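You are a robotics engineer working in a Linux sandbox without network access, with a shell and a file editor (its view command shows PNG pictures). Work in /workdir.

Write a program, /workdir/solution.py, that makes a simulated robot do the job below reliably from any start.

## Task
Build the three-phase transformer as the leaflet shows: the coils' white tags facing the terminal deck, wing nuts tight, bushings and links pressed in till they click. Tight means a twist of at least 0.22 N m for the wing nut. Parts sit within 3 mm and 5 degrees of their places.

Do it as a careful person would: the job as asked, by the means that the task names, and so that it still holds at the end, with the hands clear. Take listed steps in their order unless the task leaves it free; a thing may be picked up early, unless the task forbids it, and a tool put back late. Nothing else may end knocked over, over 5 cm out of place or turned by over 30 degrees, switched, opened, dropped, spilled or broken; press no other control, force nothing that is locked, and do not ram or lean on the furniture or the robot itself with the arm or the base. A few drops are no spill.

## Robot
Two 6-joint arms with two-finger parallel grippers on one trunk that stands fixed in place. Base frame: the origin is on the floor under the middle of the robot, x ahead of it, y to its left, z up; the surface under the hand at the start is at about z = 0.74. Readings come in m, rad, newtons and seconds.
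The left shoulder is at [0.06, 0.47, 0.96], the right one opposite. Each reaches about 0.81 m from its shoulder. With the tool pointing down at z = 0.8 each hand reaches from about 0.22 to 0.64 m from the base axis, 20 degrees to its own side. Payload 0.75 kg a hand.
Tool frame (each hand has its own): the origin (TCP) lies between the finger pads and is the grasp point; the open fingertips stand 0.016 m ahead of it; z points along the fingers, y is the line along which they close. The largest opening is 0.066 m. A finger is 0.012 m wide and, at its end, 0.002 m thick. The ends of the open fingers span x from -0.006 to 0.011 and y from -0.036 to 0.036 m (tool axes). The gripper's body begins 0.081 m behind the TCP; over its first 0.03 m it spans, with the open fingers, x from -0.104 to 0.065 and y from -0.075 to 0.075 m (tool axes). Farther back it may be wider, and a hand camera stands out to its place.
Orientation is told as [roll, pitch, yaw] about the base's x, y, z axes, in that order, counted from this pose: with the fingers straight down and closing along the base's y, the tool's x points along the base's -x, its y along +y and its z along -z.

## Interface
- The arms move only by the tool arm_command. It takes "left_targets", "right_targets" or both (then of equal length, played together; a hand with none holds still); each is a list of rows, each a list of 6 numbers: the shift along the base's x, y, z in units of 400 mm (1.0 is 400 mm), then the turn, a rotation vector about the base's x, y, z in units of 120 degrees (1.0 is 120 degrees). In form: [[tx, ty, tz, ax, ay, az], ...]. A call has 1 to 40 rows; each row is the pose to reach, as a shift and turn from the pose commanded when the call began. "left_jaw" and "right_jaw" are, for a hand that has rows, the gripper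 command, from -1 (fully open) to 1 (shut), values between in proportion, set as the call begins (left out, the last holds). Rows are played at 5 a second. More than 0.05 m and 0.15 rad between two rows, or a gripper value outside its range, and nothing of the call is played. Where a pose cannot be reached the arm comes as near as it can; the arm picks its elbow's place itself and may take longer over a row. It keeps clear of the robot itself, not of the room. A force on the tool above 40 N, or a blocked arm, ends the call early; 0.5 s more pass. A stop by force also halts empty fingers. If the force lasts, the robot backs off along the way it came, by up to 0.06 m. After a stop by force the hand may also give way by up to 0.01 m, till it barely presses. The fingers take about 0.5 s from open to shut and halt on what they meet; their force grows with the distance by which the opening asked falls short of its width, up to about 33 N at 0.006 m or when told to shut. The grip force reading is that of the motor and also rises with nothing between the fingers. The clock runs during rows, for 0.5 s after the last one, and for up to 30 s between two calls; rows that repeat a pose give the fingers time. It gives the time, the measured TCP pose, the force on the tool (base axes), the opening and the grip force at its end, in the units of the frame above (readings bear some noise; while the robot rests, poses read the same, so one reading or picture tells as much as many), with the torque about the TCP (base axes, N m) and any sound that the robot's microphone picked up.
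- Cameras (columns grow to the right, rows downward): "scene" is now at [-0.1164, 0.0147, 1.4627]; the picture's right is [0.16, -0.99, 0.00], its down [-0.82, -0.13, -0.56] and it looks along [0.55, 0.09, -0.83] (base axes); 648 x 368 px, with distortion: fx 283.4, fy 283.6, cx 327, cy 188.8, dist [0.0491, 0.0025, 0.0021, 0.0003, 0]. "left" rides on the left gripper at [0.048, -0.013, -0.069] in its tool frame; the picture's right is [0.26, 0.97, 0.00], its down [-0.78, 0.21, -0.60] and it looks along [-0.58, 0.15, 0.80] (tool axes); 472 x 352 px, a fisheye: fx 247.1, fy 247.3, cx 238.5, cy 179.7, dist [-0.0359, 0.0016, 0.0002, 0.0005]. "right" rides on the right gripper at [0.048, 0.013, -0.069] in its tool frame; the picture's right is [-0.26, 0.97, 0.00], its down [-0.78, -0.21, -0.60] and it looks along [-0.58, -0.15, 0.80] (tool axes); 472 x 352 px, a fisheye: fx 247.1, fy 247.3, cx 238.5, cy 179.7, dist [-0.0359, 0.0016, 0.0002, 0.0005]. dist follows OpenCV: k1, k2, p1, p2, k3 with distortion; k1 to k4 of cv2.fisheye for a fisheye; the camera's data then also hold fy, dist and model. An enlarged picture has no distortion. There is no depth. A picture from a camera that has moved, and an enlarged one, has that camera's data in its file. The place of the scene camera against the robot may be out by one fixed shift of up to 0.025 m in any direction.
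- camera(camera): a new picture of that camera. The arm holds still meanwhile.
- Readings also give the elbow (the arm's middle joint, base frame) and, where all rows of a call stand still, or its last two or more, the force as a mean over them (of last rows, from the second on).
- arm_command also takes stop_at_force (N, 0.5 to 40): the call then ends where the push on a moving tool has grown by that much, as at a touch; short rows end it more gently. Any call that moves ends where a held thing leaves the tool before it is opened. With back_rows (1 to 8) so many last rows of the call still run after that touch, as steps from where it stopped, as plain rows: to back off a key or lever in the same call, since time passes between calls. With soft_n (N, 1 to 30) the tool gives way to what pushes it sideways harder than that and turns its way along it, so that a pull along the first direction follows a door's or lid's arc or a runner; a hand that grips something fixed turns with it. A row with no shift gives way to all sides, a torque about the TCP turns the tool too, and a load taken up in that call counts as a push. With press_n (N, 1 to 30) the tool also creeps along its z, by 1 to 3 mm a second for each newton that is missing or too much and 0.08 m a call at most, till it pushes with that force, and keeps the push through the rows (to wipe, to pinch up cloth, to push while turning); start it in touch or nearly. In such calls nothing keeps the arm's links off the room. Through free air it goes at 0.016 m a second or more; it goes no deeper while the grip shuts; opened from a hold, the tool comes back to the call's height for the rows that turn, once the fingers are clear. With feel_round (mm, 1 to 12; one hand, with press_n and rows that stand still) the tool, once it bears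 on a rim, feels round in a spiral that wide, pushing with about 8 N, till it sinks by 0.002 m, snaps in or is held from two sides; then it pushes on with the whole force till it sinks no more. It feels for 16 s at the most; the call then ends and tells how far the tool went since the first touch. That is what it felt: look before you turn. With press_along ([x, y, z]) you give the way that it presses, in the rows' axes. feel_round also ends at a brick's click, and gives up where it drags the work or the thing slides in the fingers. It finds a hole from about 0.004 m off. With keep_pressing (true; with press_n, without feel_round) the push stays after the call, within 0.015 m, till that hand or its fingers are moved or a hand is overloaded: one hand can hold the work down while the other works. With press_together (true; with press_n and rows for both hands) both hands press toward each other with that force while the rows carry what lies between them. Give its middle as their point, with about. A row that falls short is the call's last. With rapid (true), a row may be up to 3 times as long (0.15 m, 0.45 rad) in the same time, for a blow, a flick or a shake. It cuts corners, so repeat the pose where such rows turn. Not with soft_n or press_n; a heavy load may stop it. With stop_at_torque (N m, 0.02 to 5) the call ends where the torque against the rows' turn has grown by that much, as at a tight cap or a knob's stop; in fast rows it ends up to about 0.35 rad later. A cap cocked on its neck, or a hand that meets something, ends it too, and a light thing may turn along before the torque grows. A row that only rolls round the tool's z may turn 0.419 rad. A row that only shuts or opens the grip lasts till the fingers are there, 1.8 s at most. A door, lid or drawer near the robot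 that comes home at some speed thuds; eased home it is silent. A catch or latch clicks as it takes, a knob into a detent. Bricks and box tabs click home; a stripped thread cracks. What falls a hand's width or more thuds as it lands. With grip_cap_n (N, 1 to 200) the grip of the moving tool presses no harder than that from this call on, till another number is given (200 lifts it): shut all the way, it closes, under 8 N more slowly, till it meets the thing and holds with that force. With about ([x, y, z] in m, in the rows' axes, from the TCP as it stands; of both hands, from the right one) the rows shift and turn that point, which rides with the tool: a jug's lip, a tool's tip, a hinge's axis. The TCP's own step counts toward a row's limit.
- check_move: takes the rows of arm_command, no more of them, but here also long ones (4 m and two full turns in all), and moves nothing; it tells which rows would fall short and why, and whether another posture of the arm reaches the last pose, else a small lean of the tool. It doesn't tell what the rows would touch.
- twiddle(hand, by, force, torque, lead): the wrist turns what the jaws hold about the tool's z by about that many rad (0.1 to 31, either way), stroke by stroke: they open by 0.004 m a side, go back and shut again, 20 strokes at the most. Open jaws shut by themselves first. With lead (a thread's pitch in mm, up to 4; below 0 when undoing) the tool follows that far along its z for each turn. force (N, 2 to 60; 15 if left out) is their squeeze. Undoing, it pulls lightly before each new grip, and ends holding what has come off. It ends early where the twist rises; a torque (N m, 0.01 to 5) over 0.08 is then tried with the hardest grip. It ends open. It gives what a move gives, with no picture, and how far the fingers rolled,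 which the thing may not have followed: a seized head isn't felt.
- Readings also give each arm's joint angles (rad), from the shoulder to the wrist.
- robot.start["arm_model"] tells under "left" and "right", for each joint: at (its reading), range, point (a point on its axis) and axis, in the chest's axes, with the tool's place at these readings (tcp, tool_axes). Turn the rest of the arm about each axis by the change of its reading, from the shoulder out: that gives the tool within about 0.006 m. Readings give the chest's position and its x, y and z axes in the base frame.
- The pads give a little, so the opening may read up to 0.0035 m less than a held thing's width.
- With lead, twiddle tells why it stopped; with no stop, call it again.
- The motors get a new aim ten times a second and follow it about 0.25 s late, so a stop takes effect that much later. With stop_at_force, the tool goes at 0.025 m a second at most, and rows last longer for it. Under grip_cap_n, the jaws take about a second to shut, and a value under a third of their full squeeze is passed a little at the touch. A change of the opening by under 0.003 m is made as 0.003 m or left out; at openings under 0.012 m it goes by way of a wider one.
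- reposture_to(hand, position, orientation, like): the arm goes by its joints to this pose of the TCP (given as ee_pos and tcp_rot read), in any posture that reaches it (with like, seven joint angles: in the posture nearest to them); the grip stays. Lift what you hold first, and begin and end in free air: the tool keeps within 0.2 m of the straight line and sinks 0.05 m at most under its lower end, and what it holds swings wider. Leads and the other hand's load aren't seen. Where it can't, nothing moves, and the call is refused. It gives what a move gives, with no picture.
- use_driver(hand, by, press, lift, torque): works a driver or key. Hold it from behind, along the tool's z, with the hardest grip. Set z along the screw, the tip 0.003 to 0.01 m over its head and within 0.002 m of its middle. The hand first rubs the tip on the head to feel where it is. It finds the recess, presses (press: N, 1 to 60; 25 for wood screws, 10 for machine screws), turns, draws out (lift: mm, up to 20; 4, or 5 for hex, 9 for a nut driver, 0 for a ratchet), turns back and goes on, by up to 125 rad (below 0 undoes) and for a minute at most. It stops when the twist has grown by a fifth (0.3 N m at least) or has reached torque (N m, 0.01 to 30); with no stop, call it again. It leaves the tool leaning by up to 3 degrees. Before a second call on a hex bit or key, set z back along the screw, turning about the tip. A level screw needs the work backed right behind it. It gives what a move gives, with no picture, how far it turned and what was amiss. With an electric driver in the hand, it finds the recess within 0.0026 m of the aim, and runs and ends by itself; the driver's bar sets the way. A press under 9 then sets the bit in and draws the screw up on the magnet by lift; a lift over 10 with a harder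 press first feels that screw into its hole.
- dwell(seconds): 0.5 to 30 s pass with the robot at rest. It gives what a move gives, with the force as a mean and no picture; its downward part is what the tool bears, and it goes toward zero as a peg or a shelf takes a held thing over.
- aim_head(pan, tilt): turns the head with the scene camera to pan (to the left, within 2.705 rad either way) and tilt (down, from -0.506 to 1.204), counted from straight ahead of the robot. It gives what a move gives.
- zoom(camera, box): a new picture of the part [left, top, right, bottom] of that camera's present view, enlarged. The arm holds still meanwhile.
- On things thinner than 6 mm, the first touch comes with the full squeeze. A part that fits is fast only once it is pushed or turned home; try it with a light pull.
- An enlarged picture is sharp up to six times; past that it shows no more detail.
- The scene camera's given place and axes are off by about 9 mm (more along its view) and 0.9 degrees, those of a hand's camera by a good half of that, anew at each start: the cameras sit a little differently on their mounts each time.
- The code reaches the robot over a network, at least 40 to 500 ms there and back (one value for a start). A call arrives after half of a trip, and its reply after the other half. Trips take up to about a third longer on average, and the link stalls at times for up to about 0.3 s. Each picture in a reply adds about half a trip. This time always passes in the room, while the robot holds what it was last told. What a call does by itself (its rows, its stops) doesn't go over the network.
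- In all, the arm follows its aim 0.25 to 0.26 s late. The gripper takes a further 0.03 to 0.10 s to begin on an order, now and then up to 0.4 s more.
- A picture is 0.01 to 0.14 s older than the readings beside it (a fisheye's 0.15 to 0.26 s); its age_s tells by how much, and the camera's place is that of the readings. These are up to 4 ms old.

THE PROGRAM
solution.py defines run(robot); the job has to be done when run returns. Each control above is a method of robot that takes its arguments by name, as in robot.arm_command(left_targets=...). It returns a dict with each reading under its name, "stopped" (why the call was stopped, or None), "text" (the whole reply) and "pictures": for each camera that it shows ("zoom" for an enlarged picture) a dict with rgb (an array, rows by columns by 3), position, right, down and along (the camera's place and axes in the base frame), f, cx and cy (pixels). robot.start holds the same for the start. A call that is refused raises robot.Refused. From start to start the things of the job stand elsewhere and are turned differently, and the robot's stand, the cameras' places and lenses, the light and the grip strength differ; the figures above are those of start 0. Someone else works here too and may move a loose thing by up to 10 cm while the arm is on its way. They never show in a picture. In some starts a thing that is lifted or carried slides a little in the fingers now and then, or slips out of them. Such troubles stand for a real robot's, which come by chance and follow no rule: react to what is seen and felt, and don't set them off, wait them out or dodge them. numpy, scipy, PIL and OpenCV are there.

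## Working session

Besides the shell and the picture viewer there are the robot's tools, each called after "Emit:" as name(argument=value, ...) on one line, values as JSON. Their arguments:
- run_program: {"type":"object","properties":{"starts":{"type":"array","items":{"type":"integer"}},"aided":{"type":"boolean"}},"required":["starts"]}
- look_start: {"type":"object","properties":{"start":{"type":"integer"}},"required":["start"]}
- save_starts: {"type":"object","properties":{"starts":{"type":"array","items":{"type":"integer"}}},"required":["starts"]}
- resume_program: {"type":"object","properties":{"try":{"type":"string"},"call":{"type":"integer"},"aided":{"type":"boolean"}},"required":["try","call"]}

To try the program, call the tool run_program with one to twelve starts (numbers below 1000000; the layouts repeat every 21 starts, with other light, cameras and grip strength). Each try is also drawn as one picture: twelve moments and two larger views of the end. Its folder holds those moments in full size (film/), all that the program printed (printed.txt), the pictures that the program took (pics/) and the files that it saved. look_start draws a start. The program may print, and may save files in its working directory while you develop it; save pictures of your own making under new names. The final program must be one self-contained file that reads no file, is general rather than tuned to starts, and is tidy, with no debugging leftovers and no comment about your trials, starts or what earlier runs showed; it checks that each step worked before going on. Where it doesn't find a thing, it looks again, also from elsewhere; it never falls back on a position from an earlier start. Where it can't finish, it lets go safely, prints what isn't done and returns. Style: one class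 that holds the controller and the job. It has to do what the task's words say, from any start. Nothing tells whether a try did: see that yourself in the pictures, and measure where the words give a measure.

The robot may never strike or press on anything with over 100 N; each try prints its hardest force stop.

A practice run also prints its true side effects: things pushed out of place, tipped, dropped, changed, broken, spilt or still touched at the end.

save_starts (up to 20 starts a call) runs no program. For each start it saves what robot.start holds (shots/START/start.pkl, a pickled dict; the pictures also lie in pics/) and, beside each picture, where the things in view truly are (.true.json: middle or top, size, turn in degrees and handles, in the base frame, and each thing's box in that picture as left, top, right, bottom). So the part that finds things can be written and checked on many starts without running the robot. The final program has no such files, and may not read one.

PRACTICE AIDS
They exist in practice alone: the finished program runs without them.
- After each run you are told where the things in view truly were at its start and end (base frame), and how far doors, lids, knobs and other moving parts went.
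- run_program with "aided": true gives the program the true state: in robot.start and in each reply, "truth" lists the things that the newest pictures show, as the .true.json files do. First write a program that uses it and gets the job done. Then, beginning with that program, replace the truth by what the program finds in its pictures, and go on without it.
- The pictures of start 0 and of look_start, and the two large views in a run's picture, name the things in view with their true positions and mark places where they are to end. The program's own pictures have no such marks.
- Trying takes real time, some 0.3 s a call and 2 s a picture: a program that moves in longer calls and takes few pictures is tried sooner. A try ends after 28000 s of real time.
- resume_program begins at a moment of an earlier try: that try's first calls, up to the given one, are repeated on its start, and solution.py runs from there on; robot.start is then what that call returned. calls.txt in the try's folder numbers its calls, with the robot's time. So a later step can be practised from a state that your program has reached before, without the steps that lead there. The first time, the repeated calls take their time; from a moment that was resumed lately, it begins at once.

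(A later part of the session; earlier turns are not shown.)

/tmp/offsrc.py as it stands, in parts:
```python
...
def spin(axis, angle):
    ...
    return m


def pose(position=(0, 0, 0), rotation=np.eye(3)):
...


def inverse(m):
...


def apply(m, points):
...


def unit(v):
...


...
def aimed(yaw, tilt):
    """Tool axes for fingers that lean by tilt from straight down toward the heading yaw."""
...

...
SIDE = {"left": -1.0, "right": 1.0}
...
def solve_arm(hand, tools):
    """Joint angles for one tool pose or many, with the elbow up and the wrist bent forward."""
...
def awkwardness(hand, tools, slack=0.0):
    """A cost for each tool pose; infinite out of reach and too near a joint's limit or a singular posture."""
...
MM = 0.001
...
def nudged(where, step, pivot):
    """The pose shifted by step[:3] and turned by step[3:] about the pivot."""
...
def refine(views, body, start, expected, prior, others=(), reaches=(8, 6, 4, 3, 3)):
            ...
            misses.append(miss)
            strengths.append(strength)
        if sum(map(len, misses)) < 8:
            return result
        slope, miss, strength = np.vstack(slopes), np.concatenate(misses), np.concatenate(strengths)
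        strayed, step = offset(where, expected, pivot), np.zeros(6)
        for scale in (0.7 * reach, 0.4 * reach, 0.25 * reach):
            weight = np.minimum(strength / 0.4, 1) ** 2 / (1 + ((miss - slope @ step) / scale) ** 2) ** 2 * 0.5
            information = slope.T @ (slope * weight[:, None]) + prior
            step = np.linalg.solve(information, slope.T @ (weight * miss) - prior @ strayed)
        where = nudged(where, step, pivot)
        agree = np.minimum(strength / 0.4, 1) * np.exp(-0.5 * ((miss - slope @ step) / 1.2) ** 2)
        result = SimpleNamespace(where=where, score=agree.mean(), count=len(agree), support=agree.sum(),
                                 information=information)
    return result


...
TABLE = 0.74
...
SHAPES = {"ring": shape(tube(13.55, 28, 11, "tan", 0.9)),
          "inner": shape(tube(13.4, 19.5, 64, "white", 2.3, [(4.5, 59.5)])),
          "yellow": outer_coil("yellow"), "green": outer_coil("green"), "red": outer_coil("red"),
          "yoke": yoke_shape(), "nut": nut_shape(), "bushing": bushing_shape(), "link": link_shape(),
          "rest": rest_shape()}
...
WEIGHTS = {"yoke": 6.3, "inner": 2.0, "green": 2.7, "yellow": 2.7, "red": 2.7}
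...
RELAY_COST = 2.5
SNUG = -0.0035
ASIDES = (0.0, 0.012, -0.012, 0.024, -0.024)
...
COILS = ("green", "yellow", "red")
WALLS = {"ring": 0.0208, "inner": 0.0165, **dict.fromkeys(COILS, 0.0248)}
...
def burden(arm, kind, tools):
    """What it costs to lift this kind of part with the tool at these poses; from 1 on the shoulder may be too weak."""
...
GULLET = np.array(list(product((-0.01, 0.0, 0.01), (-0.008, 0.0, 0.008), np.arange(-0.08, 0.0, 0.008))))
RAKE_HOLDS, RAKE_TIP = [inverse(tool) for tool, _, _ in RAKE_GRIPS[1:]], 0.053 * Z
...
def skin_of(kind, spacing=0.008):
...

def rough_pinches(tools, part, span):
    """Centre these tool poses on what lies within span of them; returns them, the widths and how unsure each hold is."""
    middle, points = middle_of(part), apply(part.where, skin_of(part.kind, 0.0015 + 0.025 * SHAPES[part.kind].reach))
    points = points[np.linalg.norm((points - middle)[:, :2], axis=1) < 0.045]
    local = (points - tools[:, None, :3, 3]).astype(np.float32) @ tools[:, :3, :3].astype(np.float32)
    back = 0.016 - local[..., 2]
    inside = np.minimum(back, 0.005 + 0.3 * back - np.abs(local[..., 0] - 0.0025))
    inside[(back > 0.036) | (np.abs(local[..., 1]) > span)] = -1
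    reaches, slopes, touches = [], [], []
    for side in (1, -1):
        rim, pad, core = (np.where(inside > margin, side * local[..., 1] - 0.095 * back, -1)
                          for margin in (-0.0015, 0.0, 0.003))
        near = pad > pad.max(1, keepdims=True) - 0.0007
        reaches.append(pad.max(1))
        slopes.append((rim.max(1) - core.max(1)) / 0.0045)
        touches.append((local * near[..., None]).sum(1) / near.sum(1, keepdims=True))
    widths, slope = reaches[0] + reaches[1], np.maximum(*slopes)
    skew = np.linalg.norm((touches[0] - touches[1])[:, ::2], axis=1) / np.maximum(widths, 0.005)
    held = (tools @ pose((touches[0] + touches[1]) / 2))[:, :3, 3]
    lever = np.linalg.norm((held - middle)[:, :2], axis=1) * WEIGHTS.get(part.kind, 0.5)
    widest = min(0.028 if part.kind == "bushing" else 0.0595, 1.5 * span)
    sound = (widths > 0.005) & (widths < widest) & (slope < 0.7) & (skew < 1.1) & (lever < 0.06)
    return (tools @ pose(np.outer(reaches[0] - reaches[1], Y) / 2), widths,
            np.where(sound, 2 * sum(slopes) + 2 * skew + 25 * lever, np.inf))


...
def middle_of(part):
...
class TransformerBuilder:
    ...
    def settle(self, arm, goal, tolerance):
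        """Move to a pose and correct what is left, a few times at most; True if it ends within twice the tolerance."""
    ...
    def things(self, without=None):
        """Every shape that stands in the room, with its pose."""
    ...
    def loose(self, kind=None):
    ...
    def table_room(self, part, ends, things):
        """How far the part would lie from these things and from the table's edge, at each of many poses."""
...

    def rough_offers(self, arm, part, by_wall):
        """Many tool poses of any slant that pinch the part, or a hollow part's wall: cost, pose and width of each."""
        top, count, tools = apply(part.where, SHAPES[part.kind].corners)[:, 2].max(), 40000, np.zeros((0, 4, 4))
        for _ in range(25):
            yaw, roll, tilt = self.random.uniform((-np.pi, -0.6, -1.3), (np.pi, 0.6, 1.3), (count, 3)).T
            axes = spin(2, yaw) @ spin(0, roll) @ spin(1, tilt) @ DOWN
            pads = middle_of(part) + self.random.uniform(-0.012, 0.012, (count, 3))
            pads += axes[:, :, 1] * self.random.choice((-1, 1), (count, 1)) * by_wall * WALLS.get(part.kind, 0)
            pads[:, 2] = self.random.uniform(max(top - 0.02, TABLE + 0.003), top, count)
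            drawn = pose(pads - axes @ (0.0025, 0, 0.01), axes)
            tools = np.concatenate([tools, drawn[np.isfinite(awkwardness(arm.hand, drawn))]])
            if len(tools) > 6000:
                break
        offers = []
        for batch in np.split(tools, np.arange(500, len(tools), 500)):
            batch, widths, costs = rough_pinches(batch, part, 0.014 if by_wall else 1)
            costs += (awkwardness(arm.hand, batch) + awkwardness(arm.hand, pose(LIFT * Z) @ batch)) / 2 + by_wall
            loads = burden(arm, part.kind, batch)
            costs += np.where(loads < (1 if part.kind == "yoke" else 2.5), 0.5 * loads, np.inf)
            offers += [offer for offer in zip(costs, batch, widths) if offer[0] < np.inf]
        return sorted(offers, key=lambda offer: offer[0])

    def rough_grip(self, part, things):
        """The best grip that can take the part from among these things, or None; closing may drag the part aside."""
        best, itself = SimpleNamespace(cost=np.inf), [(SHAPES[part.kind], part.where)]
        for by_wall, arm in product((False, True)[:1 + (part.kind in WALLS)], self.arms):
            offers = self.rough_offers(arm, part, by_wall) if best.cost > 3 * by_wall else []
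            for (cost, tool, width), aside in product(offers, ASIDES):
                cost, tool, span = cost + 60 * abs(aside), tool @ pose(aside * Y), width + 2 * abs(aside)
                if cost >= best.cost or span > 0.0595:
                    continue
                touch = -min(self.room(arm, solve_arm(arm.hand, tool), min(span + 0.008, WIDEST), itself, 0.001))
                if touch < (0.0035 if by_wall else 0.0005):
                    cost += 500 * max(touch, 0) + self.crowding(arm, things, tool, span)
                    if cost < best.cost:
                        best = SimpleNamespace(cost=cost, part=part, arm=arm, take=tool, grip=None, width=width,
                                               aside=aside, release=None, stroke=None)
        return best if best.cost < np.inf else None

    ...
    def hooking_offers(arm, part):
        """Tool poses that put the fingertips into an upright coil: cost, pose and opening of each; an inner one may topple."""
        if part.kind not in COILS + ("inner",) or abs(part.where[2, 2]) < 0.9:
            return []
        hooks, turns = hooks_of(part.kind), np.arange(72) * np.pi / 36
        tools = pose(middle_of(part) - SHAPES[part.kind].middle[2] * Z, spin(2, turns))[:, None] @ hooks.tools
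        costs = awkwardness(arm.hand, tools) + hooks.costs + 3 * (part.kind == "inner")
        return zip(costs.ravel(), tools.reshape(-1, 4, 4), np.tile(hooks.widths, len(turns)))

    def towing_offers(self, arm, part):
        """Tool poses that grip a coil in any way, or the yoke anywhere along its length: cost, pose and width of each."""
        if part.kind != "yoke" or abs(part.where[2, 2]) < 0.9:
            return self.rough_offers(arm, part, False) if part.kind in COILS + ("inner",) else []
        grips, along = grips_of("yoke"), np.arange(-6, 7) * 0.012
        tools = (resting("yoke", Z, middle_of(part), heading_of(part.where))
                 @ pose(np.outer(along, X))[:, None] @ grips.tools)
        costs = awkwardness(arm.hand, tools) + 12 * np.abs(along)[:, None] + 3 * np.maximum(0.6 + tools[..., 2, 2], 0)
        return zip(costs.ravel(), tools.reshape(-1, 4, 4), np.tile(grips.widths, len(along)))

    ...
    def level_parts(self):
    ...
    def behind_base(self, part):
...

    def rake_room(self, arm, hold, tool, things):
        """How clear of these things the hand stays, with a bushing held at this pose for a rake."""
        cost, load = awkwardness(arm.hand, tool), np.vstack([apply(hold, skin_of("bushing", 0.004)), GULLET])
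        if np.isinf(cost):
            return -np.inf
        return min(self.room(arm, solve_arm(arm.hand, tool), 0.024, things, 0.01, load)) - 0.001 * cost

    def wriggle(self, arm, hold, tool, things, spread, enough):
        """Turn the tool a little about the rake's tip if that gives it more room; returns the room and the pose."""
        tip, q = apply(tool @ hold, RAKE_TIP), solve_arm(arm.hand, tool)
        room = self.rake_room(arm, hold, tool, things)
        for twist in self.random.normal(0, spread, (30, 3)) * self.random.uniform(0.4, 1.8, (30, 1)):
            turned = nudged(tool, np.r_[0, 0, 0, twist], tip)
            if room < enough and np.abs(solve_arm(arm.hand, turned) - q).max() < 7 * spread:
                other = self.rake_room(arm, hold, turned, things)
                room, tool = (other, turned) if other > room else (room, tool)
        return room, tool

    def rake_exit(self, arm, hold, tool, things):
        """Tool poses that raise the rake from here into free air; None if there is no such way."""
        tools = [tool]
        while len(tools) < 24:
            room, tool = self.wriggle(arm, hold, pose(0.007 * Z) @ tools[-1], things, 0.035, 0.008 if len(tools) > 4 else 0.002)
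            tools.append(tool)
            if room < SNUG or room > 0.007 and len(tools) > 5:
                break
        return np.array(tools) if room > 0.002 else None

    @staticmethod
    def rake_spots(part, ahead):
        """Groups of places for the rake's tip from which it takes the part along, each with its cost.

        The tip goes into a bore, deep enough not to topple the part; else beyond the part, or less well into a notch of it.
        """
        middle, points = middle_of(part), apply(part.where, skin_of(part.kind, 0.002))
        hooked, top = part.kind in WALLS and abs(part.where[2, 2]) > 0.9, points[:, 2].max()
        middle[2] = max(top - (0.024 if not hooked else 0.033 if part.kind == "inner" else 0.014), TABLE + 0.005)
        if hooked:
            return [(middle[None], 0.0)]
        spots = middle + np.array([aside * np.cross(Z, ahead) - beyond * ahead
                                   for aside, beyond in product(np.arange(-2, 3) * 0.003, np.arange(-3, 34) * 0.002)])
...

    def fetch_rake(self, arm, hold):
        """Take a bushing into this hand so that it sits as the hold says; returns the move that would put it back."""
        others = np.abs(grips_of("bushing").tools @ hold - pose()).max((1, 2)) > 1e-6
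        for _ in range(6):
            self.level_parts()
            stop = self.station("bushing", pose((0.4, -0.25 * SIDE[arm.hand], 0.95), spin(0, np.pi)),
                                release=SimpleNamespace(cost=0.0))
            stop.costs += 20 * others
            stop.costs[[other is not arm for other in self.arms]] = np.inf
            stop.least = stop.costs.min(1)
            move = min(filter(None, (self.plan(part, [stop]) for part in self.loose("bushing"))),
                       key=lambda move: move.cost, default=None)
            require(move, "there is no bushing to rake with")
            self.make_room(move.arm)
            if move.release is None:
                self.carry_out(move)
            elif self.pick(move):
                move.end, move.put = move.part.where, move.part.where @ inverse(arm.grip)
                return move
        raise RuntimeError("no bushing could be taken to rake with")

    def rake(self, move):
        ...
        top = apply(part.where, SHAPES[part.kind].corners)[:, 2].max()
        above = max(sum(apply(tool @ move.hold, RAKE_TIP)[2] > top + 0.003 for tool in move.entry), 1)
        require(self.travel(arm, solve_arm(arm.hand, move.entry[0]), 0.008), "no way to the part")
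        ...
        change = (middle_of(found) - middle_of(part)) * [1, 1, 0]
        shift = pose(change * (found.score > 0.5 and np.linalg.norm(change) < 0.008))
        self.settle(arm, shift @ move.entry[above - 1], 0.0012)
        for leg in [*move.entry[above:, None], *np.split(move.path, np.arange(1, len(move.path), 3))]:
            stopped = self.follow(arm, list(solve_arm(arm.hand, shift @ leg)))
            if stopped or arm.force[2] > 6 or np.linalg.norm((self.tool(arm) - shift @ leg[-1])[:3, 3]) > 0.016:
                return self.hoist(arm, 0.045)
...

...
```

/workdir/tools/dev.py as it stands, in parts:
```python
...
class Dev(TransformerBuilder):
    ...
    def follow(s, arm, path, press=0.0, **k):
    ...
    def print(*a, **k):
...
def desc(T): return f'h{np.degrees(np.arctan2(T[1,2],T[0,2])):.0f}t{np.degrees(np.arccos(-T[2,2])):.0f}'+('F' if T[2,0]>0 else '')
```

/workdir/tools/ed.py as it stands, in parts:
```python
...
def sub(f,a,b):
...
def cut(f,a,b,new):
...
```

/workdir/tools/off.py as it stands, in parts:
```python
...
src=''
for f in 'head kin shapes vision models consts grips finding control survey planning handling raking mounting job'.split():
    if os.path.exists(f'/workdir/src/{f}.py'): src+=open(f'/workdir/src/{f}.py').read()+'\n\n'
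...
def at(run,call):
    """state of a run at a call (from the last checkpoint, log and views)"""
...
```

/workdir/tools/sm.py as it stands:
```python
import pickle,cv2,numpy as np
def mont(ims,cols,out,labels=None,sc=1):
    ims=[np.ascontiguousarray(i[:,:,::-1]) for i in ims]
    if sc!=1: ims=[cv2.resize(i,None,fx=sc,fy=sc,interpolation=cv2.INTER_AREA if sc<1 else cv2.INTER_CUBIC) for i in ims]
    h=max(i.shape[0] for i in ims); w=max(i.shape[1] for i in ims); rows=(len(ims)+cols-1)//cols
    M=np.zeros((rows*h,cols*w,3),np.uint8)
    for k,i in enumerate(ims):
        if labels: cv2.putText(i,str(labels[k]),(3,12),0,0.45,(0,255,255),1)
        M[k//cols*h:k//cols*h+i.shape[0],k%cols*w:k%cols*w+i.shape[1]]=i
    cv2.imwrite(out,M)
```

```bash
cd /workdir && cat src/control.py
```

```text
class TransformerBuilder:
    """Drives the two arms and builds the transformer."""

    def __init__(self, robot):
        self.robot = robot
        self.troubles = (RuntimeError, robot.Refused)
        self.lenses = robot.start["pictures"]
        self.gains = {}
        self.scene_fix = pose()
        self.base = None
        self.fixtures = [PLATFORM]
        self.parts = []
        self.seats = seats_in_order()
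        self.top = None
        self.sightings = []
        self.sounds = []
        self.phantoms = []
        self.reserved = []
        self.doubts = {kind: np.zeros(len(grips_of(kind).costs)) for kind in LOOSE_KINDS}
        self.random = np.random.default_rng(0)
        self.arms = [SimpleNamespace(hand=hand, offsets=np.zeros(6), strength=SHOULDER_STRENGTH, held=None, grip=None,
                                     hold=0.0, mount=None, lens=None) for hand in SIDE]
        self.take_readings(robot.start)
        for arm in self.arms:
            arm.command = arm.motors - droop(arm.hand, arm.motors)[0]
            arm.lean = np.zeros(6)

    # ------------------------------------------------------------ readings

    def call(self, name, **arguments):
        reply = getattr(self.robot, name)(**arguments)
        if "left_ee_pos" in reply:
            self.take_readings(reply)
        if reply.get("heard"):
            self.sounds.append(reply["heard"])
        return reply

    def take_readings(self, reply):
        for arm in self.arms:
            hand = arm.hand
            arm.motors = np.delete(reply[hand + "_joint angles"], 2)
            rotation = Rotation.from_euler("xyz", reply[hand + "_tcp_rot"]).as_matrix() @ DOWN
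            self.fit_motors(arm, pose(reply[hand + "_ee_pos"], rotation), 0.0006)
            arm.opening = reply[hand + "_width"]
            arm.force, arm.torque = np.array(reply[hand + "_ft_force"]), np.array(reply[hand + "_torque"])

    @staticmethod
    def fit_motors(arm, reported, spread):
        """Refine the joint angles, known to within spread, by a reported tool pose."""
        now, rates = chain(arm.hand, arm.motors)[0], jacobian(arm.hand, arm.motors)
        weighted = rates.T @ belief(0.12, 0.03)
        arm.motors = arm.motors + np.linalg.solve(weighted @ rates + np.eye(6) / spread ** 2,
                                                  weighted @ offset(reported, now, now[:3, 3]))

    @staticmethod
    def joints(arm):
        return arm.motors + arm.offsets

    def tool(self, arm):
        return chain(arm.hand, self.joints(arm))[0]

    @staticmethod
    def load(arm):
        return WEIGHTS.get(arm.held.kind, 0.0) if arm.held else 0.0

    def overtaxed(self, arm, q, spare=0.0):
        """Whether in this posture the shoulder can hold and lower the load, but not raise it."""
        return self.load(arm) > 0 and strain(q, self.load(arm)) > arm.strength - spare

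    # ------------------------------------------------------------ moving

    def follow(self, arm, path, press=0.0, touching=False, rest=1, **options):
        """Drive the joints through these angles, allowing for droop and friction and bearing down with press newtons.

        Returns the reason for an early stop, or None.
        """
        hand, load, commands, stopped = arm.hand, self.load(arm), [], None
        first = before = self.joints(arm)
        for q in path:
            bent, play = droop(hand, q, load - press)
            if not press:
                arm.lean = np.where(np.abs(q - before) > 3e-4, np.sign(q - before), arm.lean)
            last = commands[-1] if commands else arm.command
            commands += joint_steps(hand, last, q - arm.offsets - bent + arm.lean * play, 0.048, 0.14)
            before = q
        commands += commands[-1:] * rest
        while commands and not stopped:
            origin, batch, commands = chain(hand, arm.command)[0], commands[:40], commands[40:]
            rows = [offset(chain(hand, c)[0], origin, origin[:3, 3]) / ROW_UNITS for c in batch]
            stopped = self.call("arm_command", **{hand + "_targets": np.array(rows).tolist()}, **options)["stopped"]
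            arm.command = batch[-1]
        now = self.joints(arm)
        bent, play = droop(hand, now, load)
        if stopped:
            arm.command, arm.lean = arm.motors - bent, np.zeros(6)
        elif not touching:
            driven = (np.abs(now - first) > 0.003) & (arm.lean != 0)
            arm.command = np.where(driven, arm.motors - bent + arm.lean * play, arm.command)
        if load and ("blocked" in stopped if stopped else now[1] - path[-1][1] > 0.03):
            arm.strength = np.clip(strain(now, load) - 0.3, SHOULDER_STRENGTH - 1.2, arm.strength)
        if arm.held and (arm.opening < 0.5 * arm.hold or "left the tool" in (stopped or "")):
            self.forget(arm.held)
            arm.held = None
            raise RuntimeError("the part slipped out of the fingers")
        return stopped

    def line(self, arm, goal, stride=0.012):
        """Joint angles along the straight way to a pose; None where it leaves the arm's reach.

        Where the shoulder is too weak to rise, the elbow keeps the height and the tool strays outward.
        """
        hand, start, path = arm.hand, self.tool(arm), [self.joints(arm)]
        span = offset(goal, start, start[:3, 3])
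        count = int(max(np.linalg.norm(span[:3]) / stride, np.linalg.norm(span[3:]) / 0.1)) + 1
        for i in range(count):
            tool = between(start, goal, (i + 1) / count)
            q = solve_arm(hand, tool)
            held = shoulder_held(hand, q, path[-1][1])
            path.append(held if q[1] < path[-1][1] and self.overtaxed(arm, held) else q)
            if np.isinf(awkwardness(hand, np.array([tool, chain(hand, path[-1])[0]]), 0.12)).any():
                return None
        return path[1:]

    def glide(self, arm, goal, stride=0.012, **options):
        """Move straight to a pose; True if nothing stopped the arm."""
        path = self.line(arm, goal, stride)
        return path is not None and not self.follow(arm, path, **options)

    def settle(self, arm, goal, tolerance):
        """Move to a pose and correct what is left, a few times at most; True if it ends within twice the tolerance."""
        for _ in range(3):
            self.glide(arm, goal, 0.005)
            miss = np.linalg.norm((goal - self.tool(arm))[:3, 3])
            if miss < tolerance:
                break
        return miss < 2 * tolerance

    def set_jaws(self, arm, opening):
        jaw = float(np.clip(1 - opening / 0.033, -1, 1))
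        self.call("arm_command", **{arm.hand + "_targets": [[0.0] * 6] * 2, arm.hand + "_jaw": jaw})

    # ------------------------------------------------------------ finding a way

    def things(self, without=None):
        """Every shape that stands in the room, with its pose."""
        held = [arm.held for arm in self.arms]
        parts = [p for p in self.parts if p is not without and not any(p is h for h in held)]
        return self.fixtures + [(BASE, self.base)] + [(SHAPES[p.kind], p.where) for p in parts]

    @staticmethod
    def room(arm, q, opening, things, limit, load=None):
        """How clear the gripper, the forearm and a load's points stay of these things, and of the table."""
        points, margins = gripper_skin(arm.hand, int(np.ceil(opening / MM / 2)) * 2)
        if load is not None:
            points, margins = np.vstack([points, load]), np.r_[margins, np.full(len(load), 0.002)]
        tool, joints, _ = chain(arm.hand, q)
        points = apply(tool, points)
        above = (points[:, 2] - TABLE - margins).min()
        if above < -0.01:
            return above, above
        forearm = clearance(np.linspace(joints[2], joints[3], 12), np.full(12, 0.035), things, limit)
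        return clearance(points, margins, things, forearm), above

    def way_test(self, arm, ends, room):
        """A test of whether the way between two postures keeps that room from things, or less of it near the ends."""
        hand, things = arm.hand, self.things()
        load = apply(arm.grip, skin_of(arm.held.kind)) if arm.held else None

        def room_at(q):
            return min(self.room(arm, q, arm.opening, things, room, load))

        gaps = [(chain(hand, q)[0][:3, 3], room_at(q)) for q in ends]

        def free(first, last):
            steps = joint_steps(hand, first, last, 0.014, 0.08)
            if last[1] < first[1] - 0.003 and any(self.overtaxed(arm, q) for q in [first] + steps):
                return False
            for q in steps:
                place = chain(hand, q)[0][:3, 3]
                wanted = min(gap - 0.001 + 0.1 * np.linalg.norm(place - end) for end, gap in gaps)
                if room_at(q) < min(wanted, 0.9 * room):
                    return False
            return True

        return free

    def route(self, arm, goal, room):
        """Joint angles along a free way to a posture; None if none is found."""
        start = self.joints(arm)
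        free = self.way_test(arm, (start, goal), room)

        def raised(q, lift, fold, jitter=0.0):
            step = [0, -lift - 0.5 * fold, fold, 0, 0, 0] + jitter * self.random.normal(size=6)
            if self.overtaxed(arm, start):
                step[1:3] = 0, -lift
            return permitted(q + step)

        ways = [(0, 0, 0), (0.1, 0, 0), (0.2, 0, 0), (0.33, 0, 0), (0.15, 0.3, 0), (0.3, 0.3, 0), (0.45, 0.1, 0), (0.3, 0.6, 0)]
        ways += [(self.random.uniform(0.05, 0.6), self.random.uniform(-0.2, 0.7), 0.08) for _ in range(35)]
        exits, entries = [], []
        for way in ways:
            out, into = (raised(q, *way) if way[0] else q for q in (start, goal))
            new_exits = [out] if free(start, out) else []
            new_entries = [into] if free(into, goal) else []
            pairs = list(product(new_exits, entries)) + list(product(exits + new_exits, new_entries))
            exits, entries = exits + new_exits, entries + new_entries
            for out, into in pairs[-6:]:
                if free(out, into):
                    legs = [(start, out), (out, into), (into, goal)]
                    return [q for a, b in legs if a is not b for q in joint_steps(arm.hand, a, b) + [b]]
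        return None

    def travel(self, arm, goal, room=0.012):
        """Go to a posture through free air, if need be with less room to spare; True on arrival."""
        path = self.route(arm, goal, room) or self.route(arm, goal, room / 3)
        return path is not None and not self.follow(arm, path, rest=0)

    def parked(self, arm):
        return np.abs(PARKED[arm.hand] - self.joints(arm)).max() < 0.15

    def park(self, arm):
        goal = PARKED[arm.hand]
        if self.parked(arm):
            return True
        if self.base is None:
            return not self.follow(arm, joint_steps(arm.hand, self.joints(arm), goal))
        return self.travel(arm, goal)

    def make_room(self, arm):
        require(all(other is arm or self.park(other) for other in self.arms), "the other arm is in the way")

    # ------------------------------------------------------------ looking

    def scene_view(self, points):
        """An enlarged picture of these points from the head."""
        lens = self.lenses["scene"]
        box = frame_box(lens, self.scene_fix @ camera_pose(lens), points)
        picture = self.call("zoom", camera="scene", box=box.tolist())["pictures"]["zoom"]
        if "scene" not in self.gains:
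            self.gains["scene"] = table_gains(picture["rgb"])
        return make_view(picture, self.scene_fix @ camera_pose(picture), self.gains["scene"])

    def hand_view(self, arm, points):
        """An enlarged picture of these points from the hand."""
        box = frame_box(self.lenses[arm.hand], self.tool(arm) @ arm.lens, points)
        picture = self.call("zoom", camera=arm.hand, box=box.tolist())["pictures"]["zoom"]
        self.fit_motors(arm, camera_pose(picture) @ inverse(arm.mount), 0.02)
        return make_view(picture, self.tool(arm) @ arm.lens, self.gains[arm.hand])

    def blockers(self, without=None):
        """What may hide an outline: the parts, the fingers and what they hold."""
        found = [(body, where, 0.001) for body, where in self.things(without)[len(self.fixtures):]]
        for arm in self.arms:
            found.append((fingers_shape(round(arm.opening / MM)), self.tool(arm), 0.001))
            if arm.held and arm.held is not without:
                found.append((SHAPES[arm.held.kind], self.tool(arm) @ arm.grip, 0.002))
        return [entry for entry in found if entry[0] is not without]

    # ------------------------------------------------------------ calibration

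    def calibrate_lens(self, arm, opening):
        """Find where the hand's camera truly sits, by the fingers in its picture."""
        self.follow(arm, [self.joints(arm)], rest=0)
        self.set_jaws(arm, opening)
        picture = self.call("zoom", camera=arm.hand, box=[118, 70, 358, 290])["pictures"]["zoom"]
        before = chain(arm.hand, arm.motors)[0]
        self.call("dwell", seconds=0.5)
        arm.mount = inverse(between(before, chain(arm.hand, arm.motors)[0], 0.5)) @ camera_pose(picture)
        self.gains[arm.hand] = table_gains(self.lenses[arm.hand]["rgb"])
        view, fingers = make_view(picture, arm.mount, self.gains[arm.hand]), shape(*finger_pieces(arm.opening))
        starts = [slide(view, fingers, pose(depth * arm.mount[:3, 2]), 0.014)[0] for depth in np.arange(-4, 5) * 0.004]
        found = max((refine([view], fingers, start, pose(), belief(5, 0.5), (), (14, 10, 6, 4, 3, 3)) for start in starts),
                    key=lambda fit: fit.score)
        arm.lens = inverse(found.where) @ arm.mount
        return found.score

    def sight_base(self, arm, radius):
        """Look at the base from the hand and keep the sighting for the calibration."""
        view = self.hand_view(arm, apply(self.base, BASE.corners * 1.15))
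        others, where = self.blockers(BASE), self.base
        for reach in (radius, radius / 4):
            where = slide(view, BASE, where, reach, others)[0]
        found = refine([view], BASE, where, where, belief(20, 4), others, (12, 10, 8, 6, 4, 3, 3))
        if found.score > 0.55 and found.support > 120:
            self.sightings.append((arm, arm.motors, inverse(found.where) @ self.tool(arm)))
            self.fit_offsets()
        return found

    def fit_offsets(self):
        """Fit the joints' zero errors and the base's place to all sightings."""
        guess = self.base

        def placed(x):
            return pose((*(guess[:2, 3] + x[:2]), TABLE), spin(2, x[2] + turn_of(guess)[2]))

        def misses(x):
            offsets, rows = dict(zip(SIDE, x[3:].reshape(2, 6))), []
            for arm, motors, tool_in_base in self.sightings:
                tool = chain(arm.hand, motors + offsets[arm.hand])[0]
                rows.append(offset(placed(x) @ tool_in_base, tool, tool[:3, 3]) / ([0.0006] * 3 + [0.003] * 3))
            return np.r_[np.ravel(rows), x / np.r_[0.03, 0.03, 0.1, np.tile([0.01, 0.02, 0.02, 0.06, 0.06, 0.1], 2)]]

        start = np.r_[np.zeros(3), self.arms[0].offsets, self.arms[1].offsets]
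        best = least_squares(misses, start, loss="soft_l1", f_scale=2.0, x_scale=0.01).x
        self.base = placed(best)
        for arm, offsets in zip(self.arms, best[3:].reshape(2, 6)):
            arm.offsets = offsets

    def outlooks(self, arm, point, tilts, field=0.35):
        """Postures, with the tool's tilt in this range, from which the hand's camera looks at the point."""
        side, things, found = SIDE[arm.hand], self.things(), []
        for _ in range(1500):
            heading, tilt, roll, distance = self.random.uniform((-0.5, tilts[0], -0.5, 0.18), (1.7, tilts[1], 0.5, 0.3))
            rotation = spin(2, side * heading) @ spin(1, -tilt) @ spin(0, roll) @ DOWN
            sight = rotation @ arm.lens[:3, :3] @ unit(np.r_[self.random.uniform((-field, -0.4), (field, 0.0)), 1])
            tool = pose(point - distance * sight - rotation @ arm.lens[:3, 3], rotation)
            q = solve_arm(arm.hand, tool)
            if awkwardness(arm.hand, tool) < 1.0 and min(self.room(arm, q, WIDEST, things, 0.04)) > 0.035:
                found.append(q)
        return np.array(found)

    def calibrate_arm(self, arm):
        """Look at the base with the wrist in postures as unlike as may be."""
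        self.set_jaws(arm, WIDEST)
        found = self.outlooks(arm, apply(self.base, (-0.04, 0, 0.05)), (-0.1, 1.1))
        chosen = [found[np.argmin(np.linalg.norm(found - found.mean(0), axis=1))]]
        while len(chosen) < 8:
            chosen.append(found[np.argmax(np.linalg.norm(found[:, None] - np.array(chosen), axis=2).min(1))])
        for q in chosen[:1] + sorted(chosen[1:], key=lambda q: q[3]):
            if self.travel(arm, q, 0.035):
                self.sight_base(arm, 0.012 if self.sighted(arm) > 1 else 0.035)
        return self.sighted(arm) >= 4

    def sighted(self, arm):
        return sum(entry[0] is arm for entry in self.sightings)
```

```bash
cd /workdir && rm -rf src_ctx15 && cp -r src src_ctx15 && cat tools/ed.py && grep -n "rake" tools/dev.py exp/*.py | cut -c1-200; grep -n "def nudged" -A6 src/*.py; grep -n "def skin" -A16 src/shapes.py; grep -n "def clearance" -A22 src/shapes.py
```

```text
def path(f): return '/workdir/'+(f if '/' in f else 'src/'+f+('' if f.endswith('.py') else '.py'))
def sub(f,a,b):
    f=path(f); s=open(f).read(); assert s.count(a)==1,(f,a,s.count(a)); open(f,'w').write(s.replace(a,b))
def cut(f,a,b,new):
    f=path(f); s=open(f).read(); i=s.index(a); j=s.index(b,i) if b else len(s); open(f,'w').write(s[:i]+new+s[j:])
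tools/dev.py:65:            s.say('       rake', (apply(inverse(s.base), tip) * 1000).round(), 'err', m[:3].round(1), m[3:].round(), 'F', arm.force.round(), 'w', round(arm.opening * 1000, 1))
tools/dev.py:71:    def rake(s, m):
tools/dev.py:73:        try: super().rake(m)
src/vision.py:124:def nudged(where, step, pivot):
src/vision.py-125-    """The pose shifted by step[:3] and turned by step[3:] about the pivot."""
src/vision.py-126-    rotation = turn(step[3:])
src/vision.py-127-    return pose(pivot + step[:3] + rotation @ (where[:3, 3] - pivot), rotation @ where[:3, :3])
src/vision.py-128-
src/vision.py-129-
src/vision.py-130-def offset(where, origin, pivot):
124:def skin(solids, spacing):
125-    """Points about that far apart all over the solids' faces."""
126-    points = []
127-    for solid in solids:
128-        for corners in solid[ConvexHull(solid).simplices]:
129-            count = int(np.linalg.norm(corners - np.roll(corners, 1, 0), axis=1).max() / spacing * 2) + 1
130-            shares = np.array([(i, j, count - i - j) for i in range(count + 1) for j in range(count + 1 - i)])
131-            points.append(shares @ corners / count)
132-    points = np.vstack(list(solids) + points)
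133-    first = np.unique(np.floor(points / spacing).astype(int), axis=0, return_index=True)[1]
134-    return points[np.union1d(first, np.arange(sum(map(len, solids))))]
135-
136-
137-def clearance(points, margins, things, limit=0.012):
138-    """The least room, up to limit, between points with their margins and these placed shapes."""
139-    least, low, high = limit, points.min(0), points.max(0)
140-    for body, where, *_ in things:
137:def clearance(points, margins, things, limit=0.012):
138-    """The least room, up to limit, between points with their margins and these placed shapes."""
139-    least, low, high = limit, points.min(0), points.max(0)
140-    for body, where, *_ in things:
141-        middle, span = apply(where, body.middle), body.reach + limit + margins.max()
142-        if np.linalg.norm(middle - np.clip(middle, low, high)) > span:
143-            continue
144-        close = ((points - middle) ** 2).sum(1) < span ** 2
145-        local, spare = apply(inverse(where), points[close]), margins[close]
146-        boxed = np.abs(local[:, None] - body.middles) - body.halves < (limit + spare)[:, None, None]
147-        point, solid = np.nonzero(boxed.all(2))
148-        planes = body.planes[solid]
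149-        gaps = (np.einsum("nkc,nc->nk", planes[:, :, :3], local[point]) + planes[:, :, 3]).max(1) - spare[point]
150-        least = gaps.min(initial=least)
151-    return least
```

```bash
cd /workdir/tools && cat > e_.py <<'E'
from ed import *
cut('raking','    def rake_room(','    def fetch_rake(','''    def rake_room(self, arm, hold, tool, things):
        """How clear of these things the hand stays, with a bushing held at this pose for a rake that may graze them."""
        load = np.vstack([apply(hold, skin_of("bushing", 0.004)) + 0.005 * tool[2, :3], GULLET])
        cost = awkwardness(arm.hand, tool)
        if np.isinf(cost):
            return -np.inf
        return min(self.room(arm, solve_arm(arm.hand, tool), 0.024, things, 0.01, load)) - 0.001 * cost

    def wriggle(self, arm, hold, tool, rate, enough, swing, stray=0.0):
        """Turn the tool a little about the rake's tip, and shift it, as long as that is rated better but not enough."""
        q, best = solve_arm(arm.hand, tool), rate(tool)
        for change in self.random.normal(0, [stray, stray, 0] + 3 * [swing], (30, 6)) * self.random.uniform(0.4, 1.8, (30, 1)):
            moved = nudged(best[1], change, apply(best[1] @ hold, RAKE_TIP))
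            if best[0] < enough and np.abs(solve_arm(arm.hand, moved) - q).max() < 7 * swing:
                best = max(best, rate(moved), key=lambda rated: rated[0])
        return best

    def rake_step(self, arm, hold, tool, things, enough):
        """The room and the pose of the tool, turned about the rake's tip if it has not room enough."""
        return self.wriggle(arm, hold, tool, lambda moved: (self.rake_room(arm, hold, moved, things), moved), enough, 0.033)

    def rake_exit(self, arm, hold, tool, things):
        """Tool poses that raise the rake from here into free air; None if there is no such way."""
        tools = [tool]
        while len(tools) < 24:
            room, tool = self.rake_step(arm, hold, pose(0.007 * Z) @ tools[-1], things, 0.008 if len(tools) > 4 else 0.002)
            tools.append(tool)
            if room < SNUG or room > 0.007 and len(tools) > 5:
                break
        return np.array(tools) if room > 0.002 else None

    @staticmethod
    def rake_setter(part, ahead, hold):
        """A function that lowers tool poses till the rake hooks the part well, or lies on it or on the table.

        It also tells how far the rake would have to rise from there to pass over the part as it moves ahead.
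        """
        frame = inverse(pose((*middle_of(part)[:2], TABLE), np.column_stack([ahead, np.cross(Z, ahead), Z])))

        def cells(points):
            return tuple(np.clip(np.moveaxis(points, -1, 0)[:2] / MM + 100, 0, 199).astype(int))

        relief, surface = np.zeros((200, 200)), apply(frame @ part.where, skin_of(part.kind, 0.001))
        np.maximum.at(relief, cells(surface), surface[:, 2])
        floor = cv2.dilate(relief, np.ones((5, 5)))
        ridge = cv2.erode(np.maximum.accumulate(relief[::-1])[::-1], np.ones((1, 7)))

        def lowered(tools):
            rakes = frame @ tools @ hold
            points = skin_of("bushing", 0.003) @ np.swapaxes(rakes[..., :3, :3], -1, -2) + rakes[..., None, :3, 3]
            depth = (ridge[cells(points)] - points[..., 2]).max(-1)
            drop = np.minimum((points[..., 2] - floor[cells(points)]).min(-1), 0.014 - depth)
            return pose(np.multiply.outer(-drop, Z)) @ tools, depth + drop

        return lowered

    def rake_offers(self, arm, hold, part, ahead, things):
        """Some tool poses from which the rake takes the part along, each with its merit: room and depth of the hook.

        The rake's tip goes into a bore that is open at the top, else anywhere round the part.
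        """
        lowered = self.rake_setter(part, ahead, hold)
        spread = 0.0 if part.kind in WALLS and abs(part.where[2, 2]) > 0.9 else SHAPES[part.kind].reach + 0.008

        def rate(tool):
            tool, depth = lowered(tool)
            if depth < HOOK:
                return -np.inf, tool
            return min(self.rake_room(arm, hold, tool, things), 0.003) - 0.5 * max(0.01 - depth, 0), tool

        yaw, tilt, roll = self.random.uniform((-np.pi, 0, -np.pi), (np.pi, 1.2, np.pi), (90000, 3)).T
        tips = middle_of(part) + self.random.uniform(-spread, spread, (len(yaw), 3)) * [1, 1, 0]
        tools = pose(tips, aimed(yaw, tilt) @ spin(2, roll)) @ pose(-RAKE_TIP) @ inverse(hold)
        tools, depths = lowered(tools[np.isfinite(awkwardness(arm.hand, tools, 0.1))][:4000])
        offers = [rate(tool) for tool in tools[(depths > HOOK) & np.isfinite(awkwardness(arm.hand, tools))][:1200]]
        for swing, count in ((0.14, 24), (0.12, 18), (0.08, 14), (0.05, 12), (0.025, 10)):
            unlike = []
            for _, tool in sorted(offers, key=lambda offer: -offer[0]):
                if len(unlike) < count and all(np.abs(tool - other).max() > 0.1 + swing for other in unlike):
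                    unlike.append(tool)
            offers = [self.wriggle(arm, hold, tool, rate, 0.0025, swing, swing * spread) for tool in unlike]
        return [offer for offer in offers if offer[0] > SNUG - 0.001]

    def plan_rake(self, part, things, hands):
        """The best stroke that moves the part along behind the base, by any of these arms with these holds; or None."""
        moves, middle = [], middle_of(part)
        for (arm, hold), side in product(hands, (1, -1)):
            if side == SIDE[arm.hand] and side * middle[1] < -0.005:
                continue
            ahead = side * self.base[:3, 1]
            length = np.clip(0.17 + (self.base[:3, 3] - middle) @ ahead, 0.02, 0.16)
            shifts = pose(np.arange(0, length, 0.006)[:, None] * ahead)
            free = self.table_room(part, shifts @ part.where, things[len(self.fixtures) + 1:]) > 0.002
            rooms = [things + [(SHAPES[part.kind], shift @ part.where)] for shift in shifts]
            for merit, take in self.rake_offers(arm, hold, part, ahead, rooms[0]):
                path, least = [take], self.rake_room(arm, hold, take, rooms[0])
                while len(path) < len(shifts) and free[len(path)]:
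                    room, tool = self.rake_step(arm, hold, shifts[1] @ path[-1], rooms[len(path)], min(least, 0.001))
                    if room < SNUG:
                        break
                    least, path = min(least, room), path + [tool]
                stroke = shifts[len(path) - 1, :3, 3]
                gain = abs(middle[1] + stroke[1]) - abs(middle[1])
                cost = 5.5 - 15 * gain - 300 * min(least, merit, 0.002) + 0.3 * (hold[0, 2] < 0)
                if gain > 0.017 and all(cost < move.cost for move in moves):
                    entry, leaving = (self.rake_exit(arm, hold, path[i], rooms[i]) for i in (0, len(path) - 1))
                    if entry is not None and leaving is not None:
                        moves.append(SimpleNamespace(cost=cost, part=part, arm=arm, take=take, grip=None, width=0.024,
                                                     release=None, way="rake", hold=hold, stroke=stroke,
                                                     entry=entry[::-1], path=np.array(path), leaving=leaving))
        return moves[-1] if moves else None

''')
sub('raking','''        above = max(sum(apply(tool @ move.hold, RAKE_TIP)[2] > top + 0.003 for tool in move.entry), 1)''',
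'''        above = max(sum(apply(tool @ move.hold, skin_of("bushing"))[:, 2].min() > top + 0.002 for tool in move.entry), 1)''')
sub('raking','''        shift = pose(change * (found.score > 0.5 and np.linalg.norm(change) < 0.008))
        self.settle(arm, shift @ move.entry[above - 1], 0.0012)
''','''        shift = pose(change * (found.score > 0.5 and found.support > 25 and np.linalg.norm(change) < 0.008))
        self.settle(arm, shift @ move.entry[above - 1], 0.0012)
        shift[2, 3] = -0.0025 * (top < TABLE + 0.03)
''')
sub('raking','''            stopped = self.follow(arm, list(solve_arm(arm.hand, shift @ leg)))
            if stopped or arm.force[2] > 6 or''','''            stopped = self.follow(arm, list(solve_arm(arm.hand, shift @ leg)))
            if stopped or arm.force[2] > 9 or''')
sub('consts','SNUG = -0.0035','SNUG, HOOK = -0.0035, 0.005')
# towing anywhere along a part; wall grips only upright
sub('planning','''    def rough_offers(self, arm, part, by_wall):
        """Many tool poses of any slant that pinch the part, or a hollow part's wall: cost, pose and width of each."""
''','''    def rough_offers(self, arm, part, by_wall, towed=False):
        """Many tool poses of any slant that pinch the part, or a hollow part's wall: cost, pose and width of each.

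        A part that is only to be towed may be pinched far from its middle.
        """
''')
sub('planning','''            pads += axes[:, :, 1] * self.random.choice''','''            pads += part.where[:3, 2] * self.random.uniform(-0.024, 0.024, (count, 1)) * towed
            pads += axes[:, :, 1] * self.random.choice''')
sub('planning','''rough_pinches(batch, part, 0.014 if by_wall else 1)
''','''rough_pinches(batch, part, 0.014 if by_wall else 1, 0.3 if towed else WEIGHTS.get(part.kind, 0.5))
''')
sub('planning','''            loads = burden(arm, part.kind, batch)
''','''            loads = burden(arm, part.kind, batch) * (not towed)
''')
sub('planning','''product((False, True)[:1 + (part.kind in WALLS)], self.arms)''','''product((False, True)[:1 + open_topped(part)], self.arms)''')
sub('planning','self.rough_offers(arm, part, False) if','self.rough_offers(arm, part, False, True) if')
sub('planning','''        if part.kind not in COILS + ("inner",) or abs(part.where[2, 2]) < 0.9:
            return []''','''        if part.kind == "ring" or not open_topped(part):
            return []''')
sub('raking','0.0 if part.kind in WALLS and abs(part.where[2, 2]) > 0.9 else','0.0 if open_topped(part) else')
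sub('grips','def rough_pinches(tools, part, span):','''def open_topped(part):
    return part.kind in WALLS and abs(part.where[2, 2]) > 0.9


def rough_pinches(tools, part, span, weight):''')
sub('grips','* WEIGHTS.get(part.kind, 0.5)','* weight')
E
python e_.py && sed -n 55,80p dev.py && cat > s4.py <<'E'
from off import *
import glob
for run in sys.argv[1:]:
    run,_,n=run.partition(':')
    n=int(n) if n else min(int(f.split('_')[-1][:-4]) for f in glob.glob(f'/workdir/runs/{run}/ckpt_*'))
    s=at(run,n); s.level_parts()
    for p in s.loose():
        if s.behind_base(p):
            t=time.process_time(); m=s.plan_rake(p,s.things(p),list(product(s.arms,RAKE_HOLDS)))
            print(run,p.kind,(apply(inverse(s.base),middle_of(p))*1000).round(),'%.0fs'%(time.process_time()-t),end=' ')
            if m:
                ahead=unit(m.stroke); th=s.things(p)+[(SHAPES[p.kind],p.where)]
                print(m.arm.hand,'%.1f'%m.cost,desc(m.take),'b',desc(m.take@m.hold),(apply(inverse(s.base)@m.take@m.hold,RAKE_TIP)*1000).round(),'room %.1f'%(1000*s.rake_room(m.arm,m.hold,m.take,th)),'hook %.1f'%(1000*s.rake_setter(p,ahead,m.hold)(m.take)[1]),(m.stroke*1000).round(),len(m.entry),'entry',np.round([1000*s.rake_room(m.arm,m.hold,t,th) for t in m.entry],1),flush=True)
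            else: print(None)
E
(python s4.py 037_start53 037_start74 036_start35 > /tmp/a.txt 2>&1 & python s4.py 036_start39 036_start42 036_start40 > /tmp/b.txt 2>&1; wait); cat /tmp/a.txt /tmp/b.txt | cut -c1-260
```

```text
        s.say('   seat', f'{f[2]:.2f}/{f[3]:.0f}', (m[:3] * 1000).round(1), np.degrees(m[3:]).round(1)); return b

    def press(s, arm, goal, forces, *a, **k):
        s.say('    press from', round(s.height(arm, goal) * 1000, 1)); s.ref = goal
        w = super().press(arm, goal, forces, *a, **k); s.say('    press', w, 'to', round(s.height(arm, goal) * 1000, 1)); return w

    def follow(s, arm, path, press=0.0, **k):
        r = super().follow(arm, path, press=press, **k)
        if getattr(s, 'raking', None):
            goal = chain(arm.hand, path[-1])[0]; tip = apply(goal @ arm.grip, RAKE_TIP); m = offset(s.tool(arm), goal, tip) * 1000
            s.say('       rake', (apply(inverse(s.base), tip) * 1000).round(), 'err', m[:3].round(1), m[3:].round(), 'F', arm.force.round(), 'w', round(arm.opening * 1000, 1))
            if len(path) in (2, 3) and s.n % 2: s.peek(tip, 0.08); s.hand_view(arm, tip + 0.05 * CUBE)
        if press > 0.9 and k.get('rest') or len(path) == 3 and k.get('rest') == 0 and k.get('touching') and hasattr(s, 'ref') and s.n % 4 == 0:
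            m = offset(s.tool(arm), s.ref, s.ref[:3, 3]) * 1000; s.say('       push', press, m[:3].round(1), m[3:].round(), 'F', arm.force.round(), 'w', round(arm.opening * 1000, 1))
        return r

    def rake(s, m):
        s.checkpoint(); s.say('  RAKE', m.part.kind, f'{m.cost:.1f}', (middle_of(m.part) * 1000).round(), desc(m.take), desc(m.take @ m.hold), (m.stroke * 1000).round()); s.raking = m
        try: super().rake(m)
        finally: s.raking = None

    def lower(s, arm):
        s.say('TROUBLE lower'); super().lower(arm)

    def put_away(s, arm):
        s.say('  put away, strength', round(arm.strength, 1)); super().put_away(arm)
037_start53 nut [52. 17.  8.] 33s left 4.0 h-56t46F b h-105t48 [66. -4.  2.] room 0.2 hook 10.1 [ -1. 126.   0.] 9 entry [7.3 6.4 5.7 5.7 2.5 1.7 1.7 0.7 0.2]
037_start74 nut [52. 17.  8.] 34s left 4.4 h-53t42F b h-108t39 [67. -1.  3.] room -1.3 hook 9.1 [ -1. 126.   0.] 7 entry [ 8.2  6.2  3.3  2.   1.1  0.  -1.3]
036_start35 red [66. 13. 28.] 38s right 4.1 h40t39 b h126t28F [66. 13. 47.] room 3.0 hook 10.5 [  0. -54.  -0.] 6 entry [ 9.9  9.9 10.  10.   7.4  3. ]
036_start35 bushing [ 68. -98.  13.] 9s right 3.8 h74t45 b h15t1 [ 67. -66.  11.] room 4.1 hook 14.0 [  0. -72.  -0.] 6 entry [9.9 9.9 9.9 9.7 6.  4.1]
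036_start39 red [75. 60. 28.] 70s right 2.8 h23t43 b h105t25F [75. 60. 46.] room 2.0 hook 11.3 [   0. -156.   -0.] 6 entry [9.1 9.1 8.8 6.3 4.3 2. ]
036_start42 red [75. 67. 28.] 71s right 3.3 h41t43F b h98t24F [75. 67. 46.] room 2.8 hook 11.6 [  -1. -144.   -0.] 6 entry [9.7 9.7 9.8 7.4 2.9 2.8]
036_start42 bushing [  60. -124.   13.] 9s right 4.5 h61t44 b h-4t47F [ 78. -92.  12.] room 3.6 hook 14.0 [ -0. -30.  -0.] 6 entry [9.9 9.9 9.9 9.9 7.3 3.6]
036_start40 inner [74. 55. 32.] 72s right 3.6 h58t60 b h106t26 [74. 55. 58.] room 2.1 hook 6.9 [  -2. -156.   -0.] 6 entry [9.5 8.2 7.2 5.4 2.5 2.1]
```

```bash
cd /workdir/tools && cat > e_.py <<'E'
from ed import *
sub('raking','- 0.5 * max(0.01 - depth, 0), tool','- 0.4 * (0.014 - depth), tool')
sub('raking','offer[0] > SNUG - 0.001]','offer[0] > SNUG - 0.002]')
E
python e_.py; grep -n "SURVEY\|TROUBLE\|MOVE\|RAKE\|look" ../runs/037_start53/say.txt | cut -c1-200 | tail -25; grep -n "def survey" -A14 dev.py; grep -n "def gather" -A10 dev.py
```

```text
1:[58 v25 120s] SURVEY missing []
2:[58 v25 120s] MOVE nut left slide rake 4.6 [623.  46. 748.] h-60t47F [ -1. 126.   0.] w24
3:[58 v25 120s] MOVE bushing right relay 25.1 [ 496. -427.  753.] h-2t5 h-131t16 [287. -77. 753.] w26 a0 M7.6/12.2
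16:[75 v30 184s] MOVE bushing left relay 8.4 [ 301. -101.  753.] h-60t14 h164t21 [353. 297. 753.] w26 a0 M10.4/12.2
36:[112 v47 249s] SURVEY missing []
38:[113 v48 249s]   RAKE nut 6.2 [623.  46. 748.] h-49t41F h-117t42F [-1. 72.  0.]
55:[132 v57 313s]   RAKE nut 4.8 [620.  46. 748.] h-62t46F h-121t52F [ -1. 126.   0.]
71:[148 v64 367s]   RAKE nut 5.4 [618.  48. 748.] h-52t37F h-131t33F [ -1. 126.   0.]
78:[163 v73 430s] SURVEY missing []
80:[164 v74 430s]   RAKE nut 4.8 [623.  46. 748.] h-61t48F h-119t52F [ -1. 126.   0.]
96:[180 v81 494s]   RAKE nut 4.6 [619.  48. 748.] h-59t45F h-118t51F [ -1. 126.   0.]
113:[193 v84 552s]   RAKE nut 4.8 [622.  47. 748.] h-59t44F h-115t49F [ -1. 126.   0.]
119:[199 v86 604s]   RAKE nut 4.7 [622.  48. 748.] h-60t42F h-112t46F [ -1. 126.   0.]
132:[220 v98 668s] SURVEY missing []
134:[221 v99 668s]   RAKE nut 4.7 [623.  46. 748.] h-60t43F h-109t48F [ -1. 126.   0.]
155:[241 v104 745s] MOVE yellow left rough 0.5 [636. 221. 768.] h-23t32 h-143t32 [399. 220. 740.] w58 a0 M11.4/12.2
168:[257 v109 804s] MOVE nut left slide rake 4.4 [623.  46. 748.] h-55t43F [ -1. 150.   0.] w24
169:[257 v109 804s] MOVE bushing left relay 8.5 [345. 324. 753.] h115t4F h-161t16F [300. 507. 753.] w26 a0 M5.9/12.2
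190:[285 v119 885s]   RAKE nut 4.2 [620.  48. 748.] h-62t48F h-121t56F [ -1. 150.   0.]
198:[292 v121 931s]   RAKE nut 4.2 [619.  48. 748.] h-59t43F h-126t46F [ -1. 150.   0.]
214:[308 v128 986s]   RAKE nut 4.2 [620.  49. 748.] h-59t43F h-126t47F [ -1. 150.   0.]
235:[340 v145 1069s] SURVEY missing []
119:    def survey(s):
120-        super().survey(); s.say('SURVEY missing', [k for k in KIT if s.missing(k)])
121-
122-    def search(s, kinds):
123-        n = len(s.views); super().search(kinds)
124-        if len(s.views) > n: s.say('SEARCH', len(s.views) - n, 'missing', [k for k in KIT if s.missing(k)])
125-
126-    def recover(s, place):
127-        s.tries = getattr(s, 'tries', 0) + 1; super().recover(place)
128-        if s.tries > 3: raise RuntimeError('dev: enough tries')
129-
130-    def fill(s, place):
131-        s.tries = 0
132-        if place.kind == 'nut' and s.open_seats(['yoke']): return
133-        try: super().fill(place)
```

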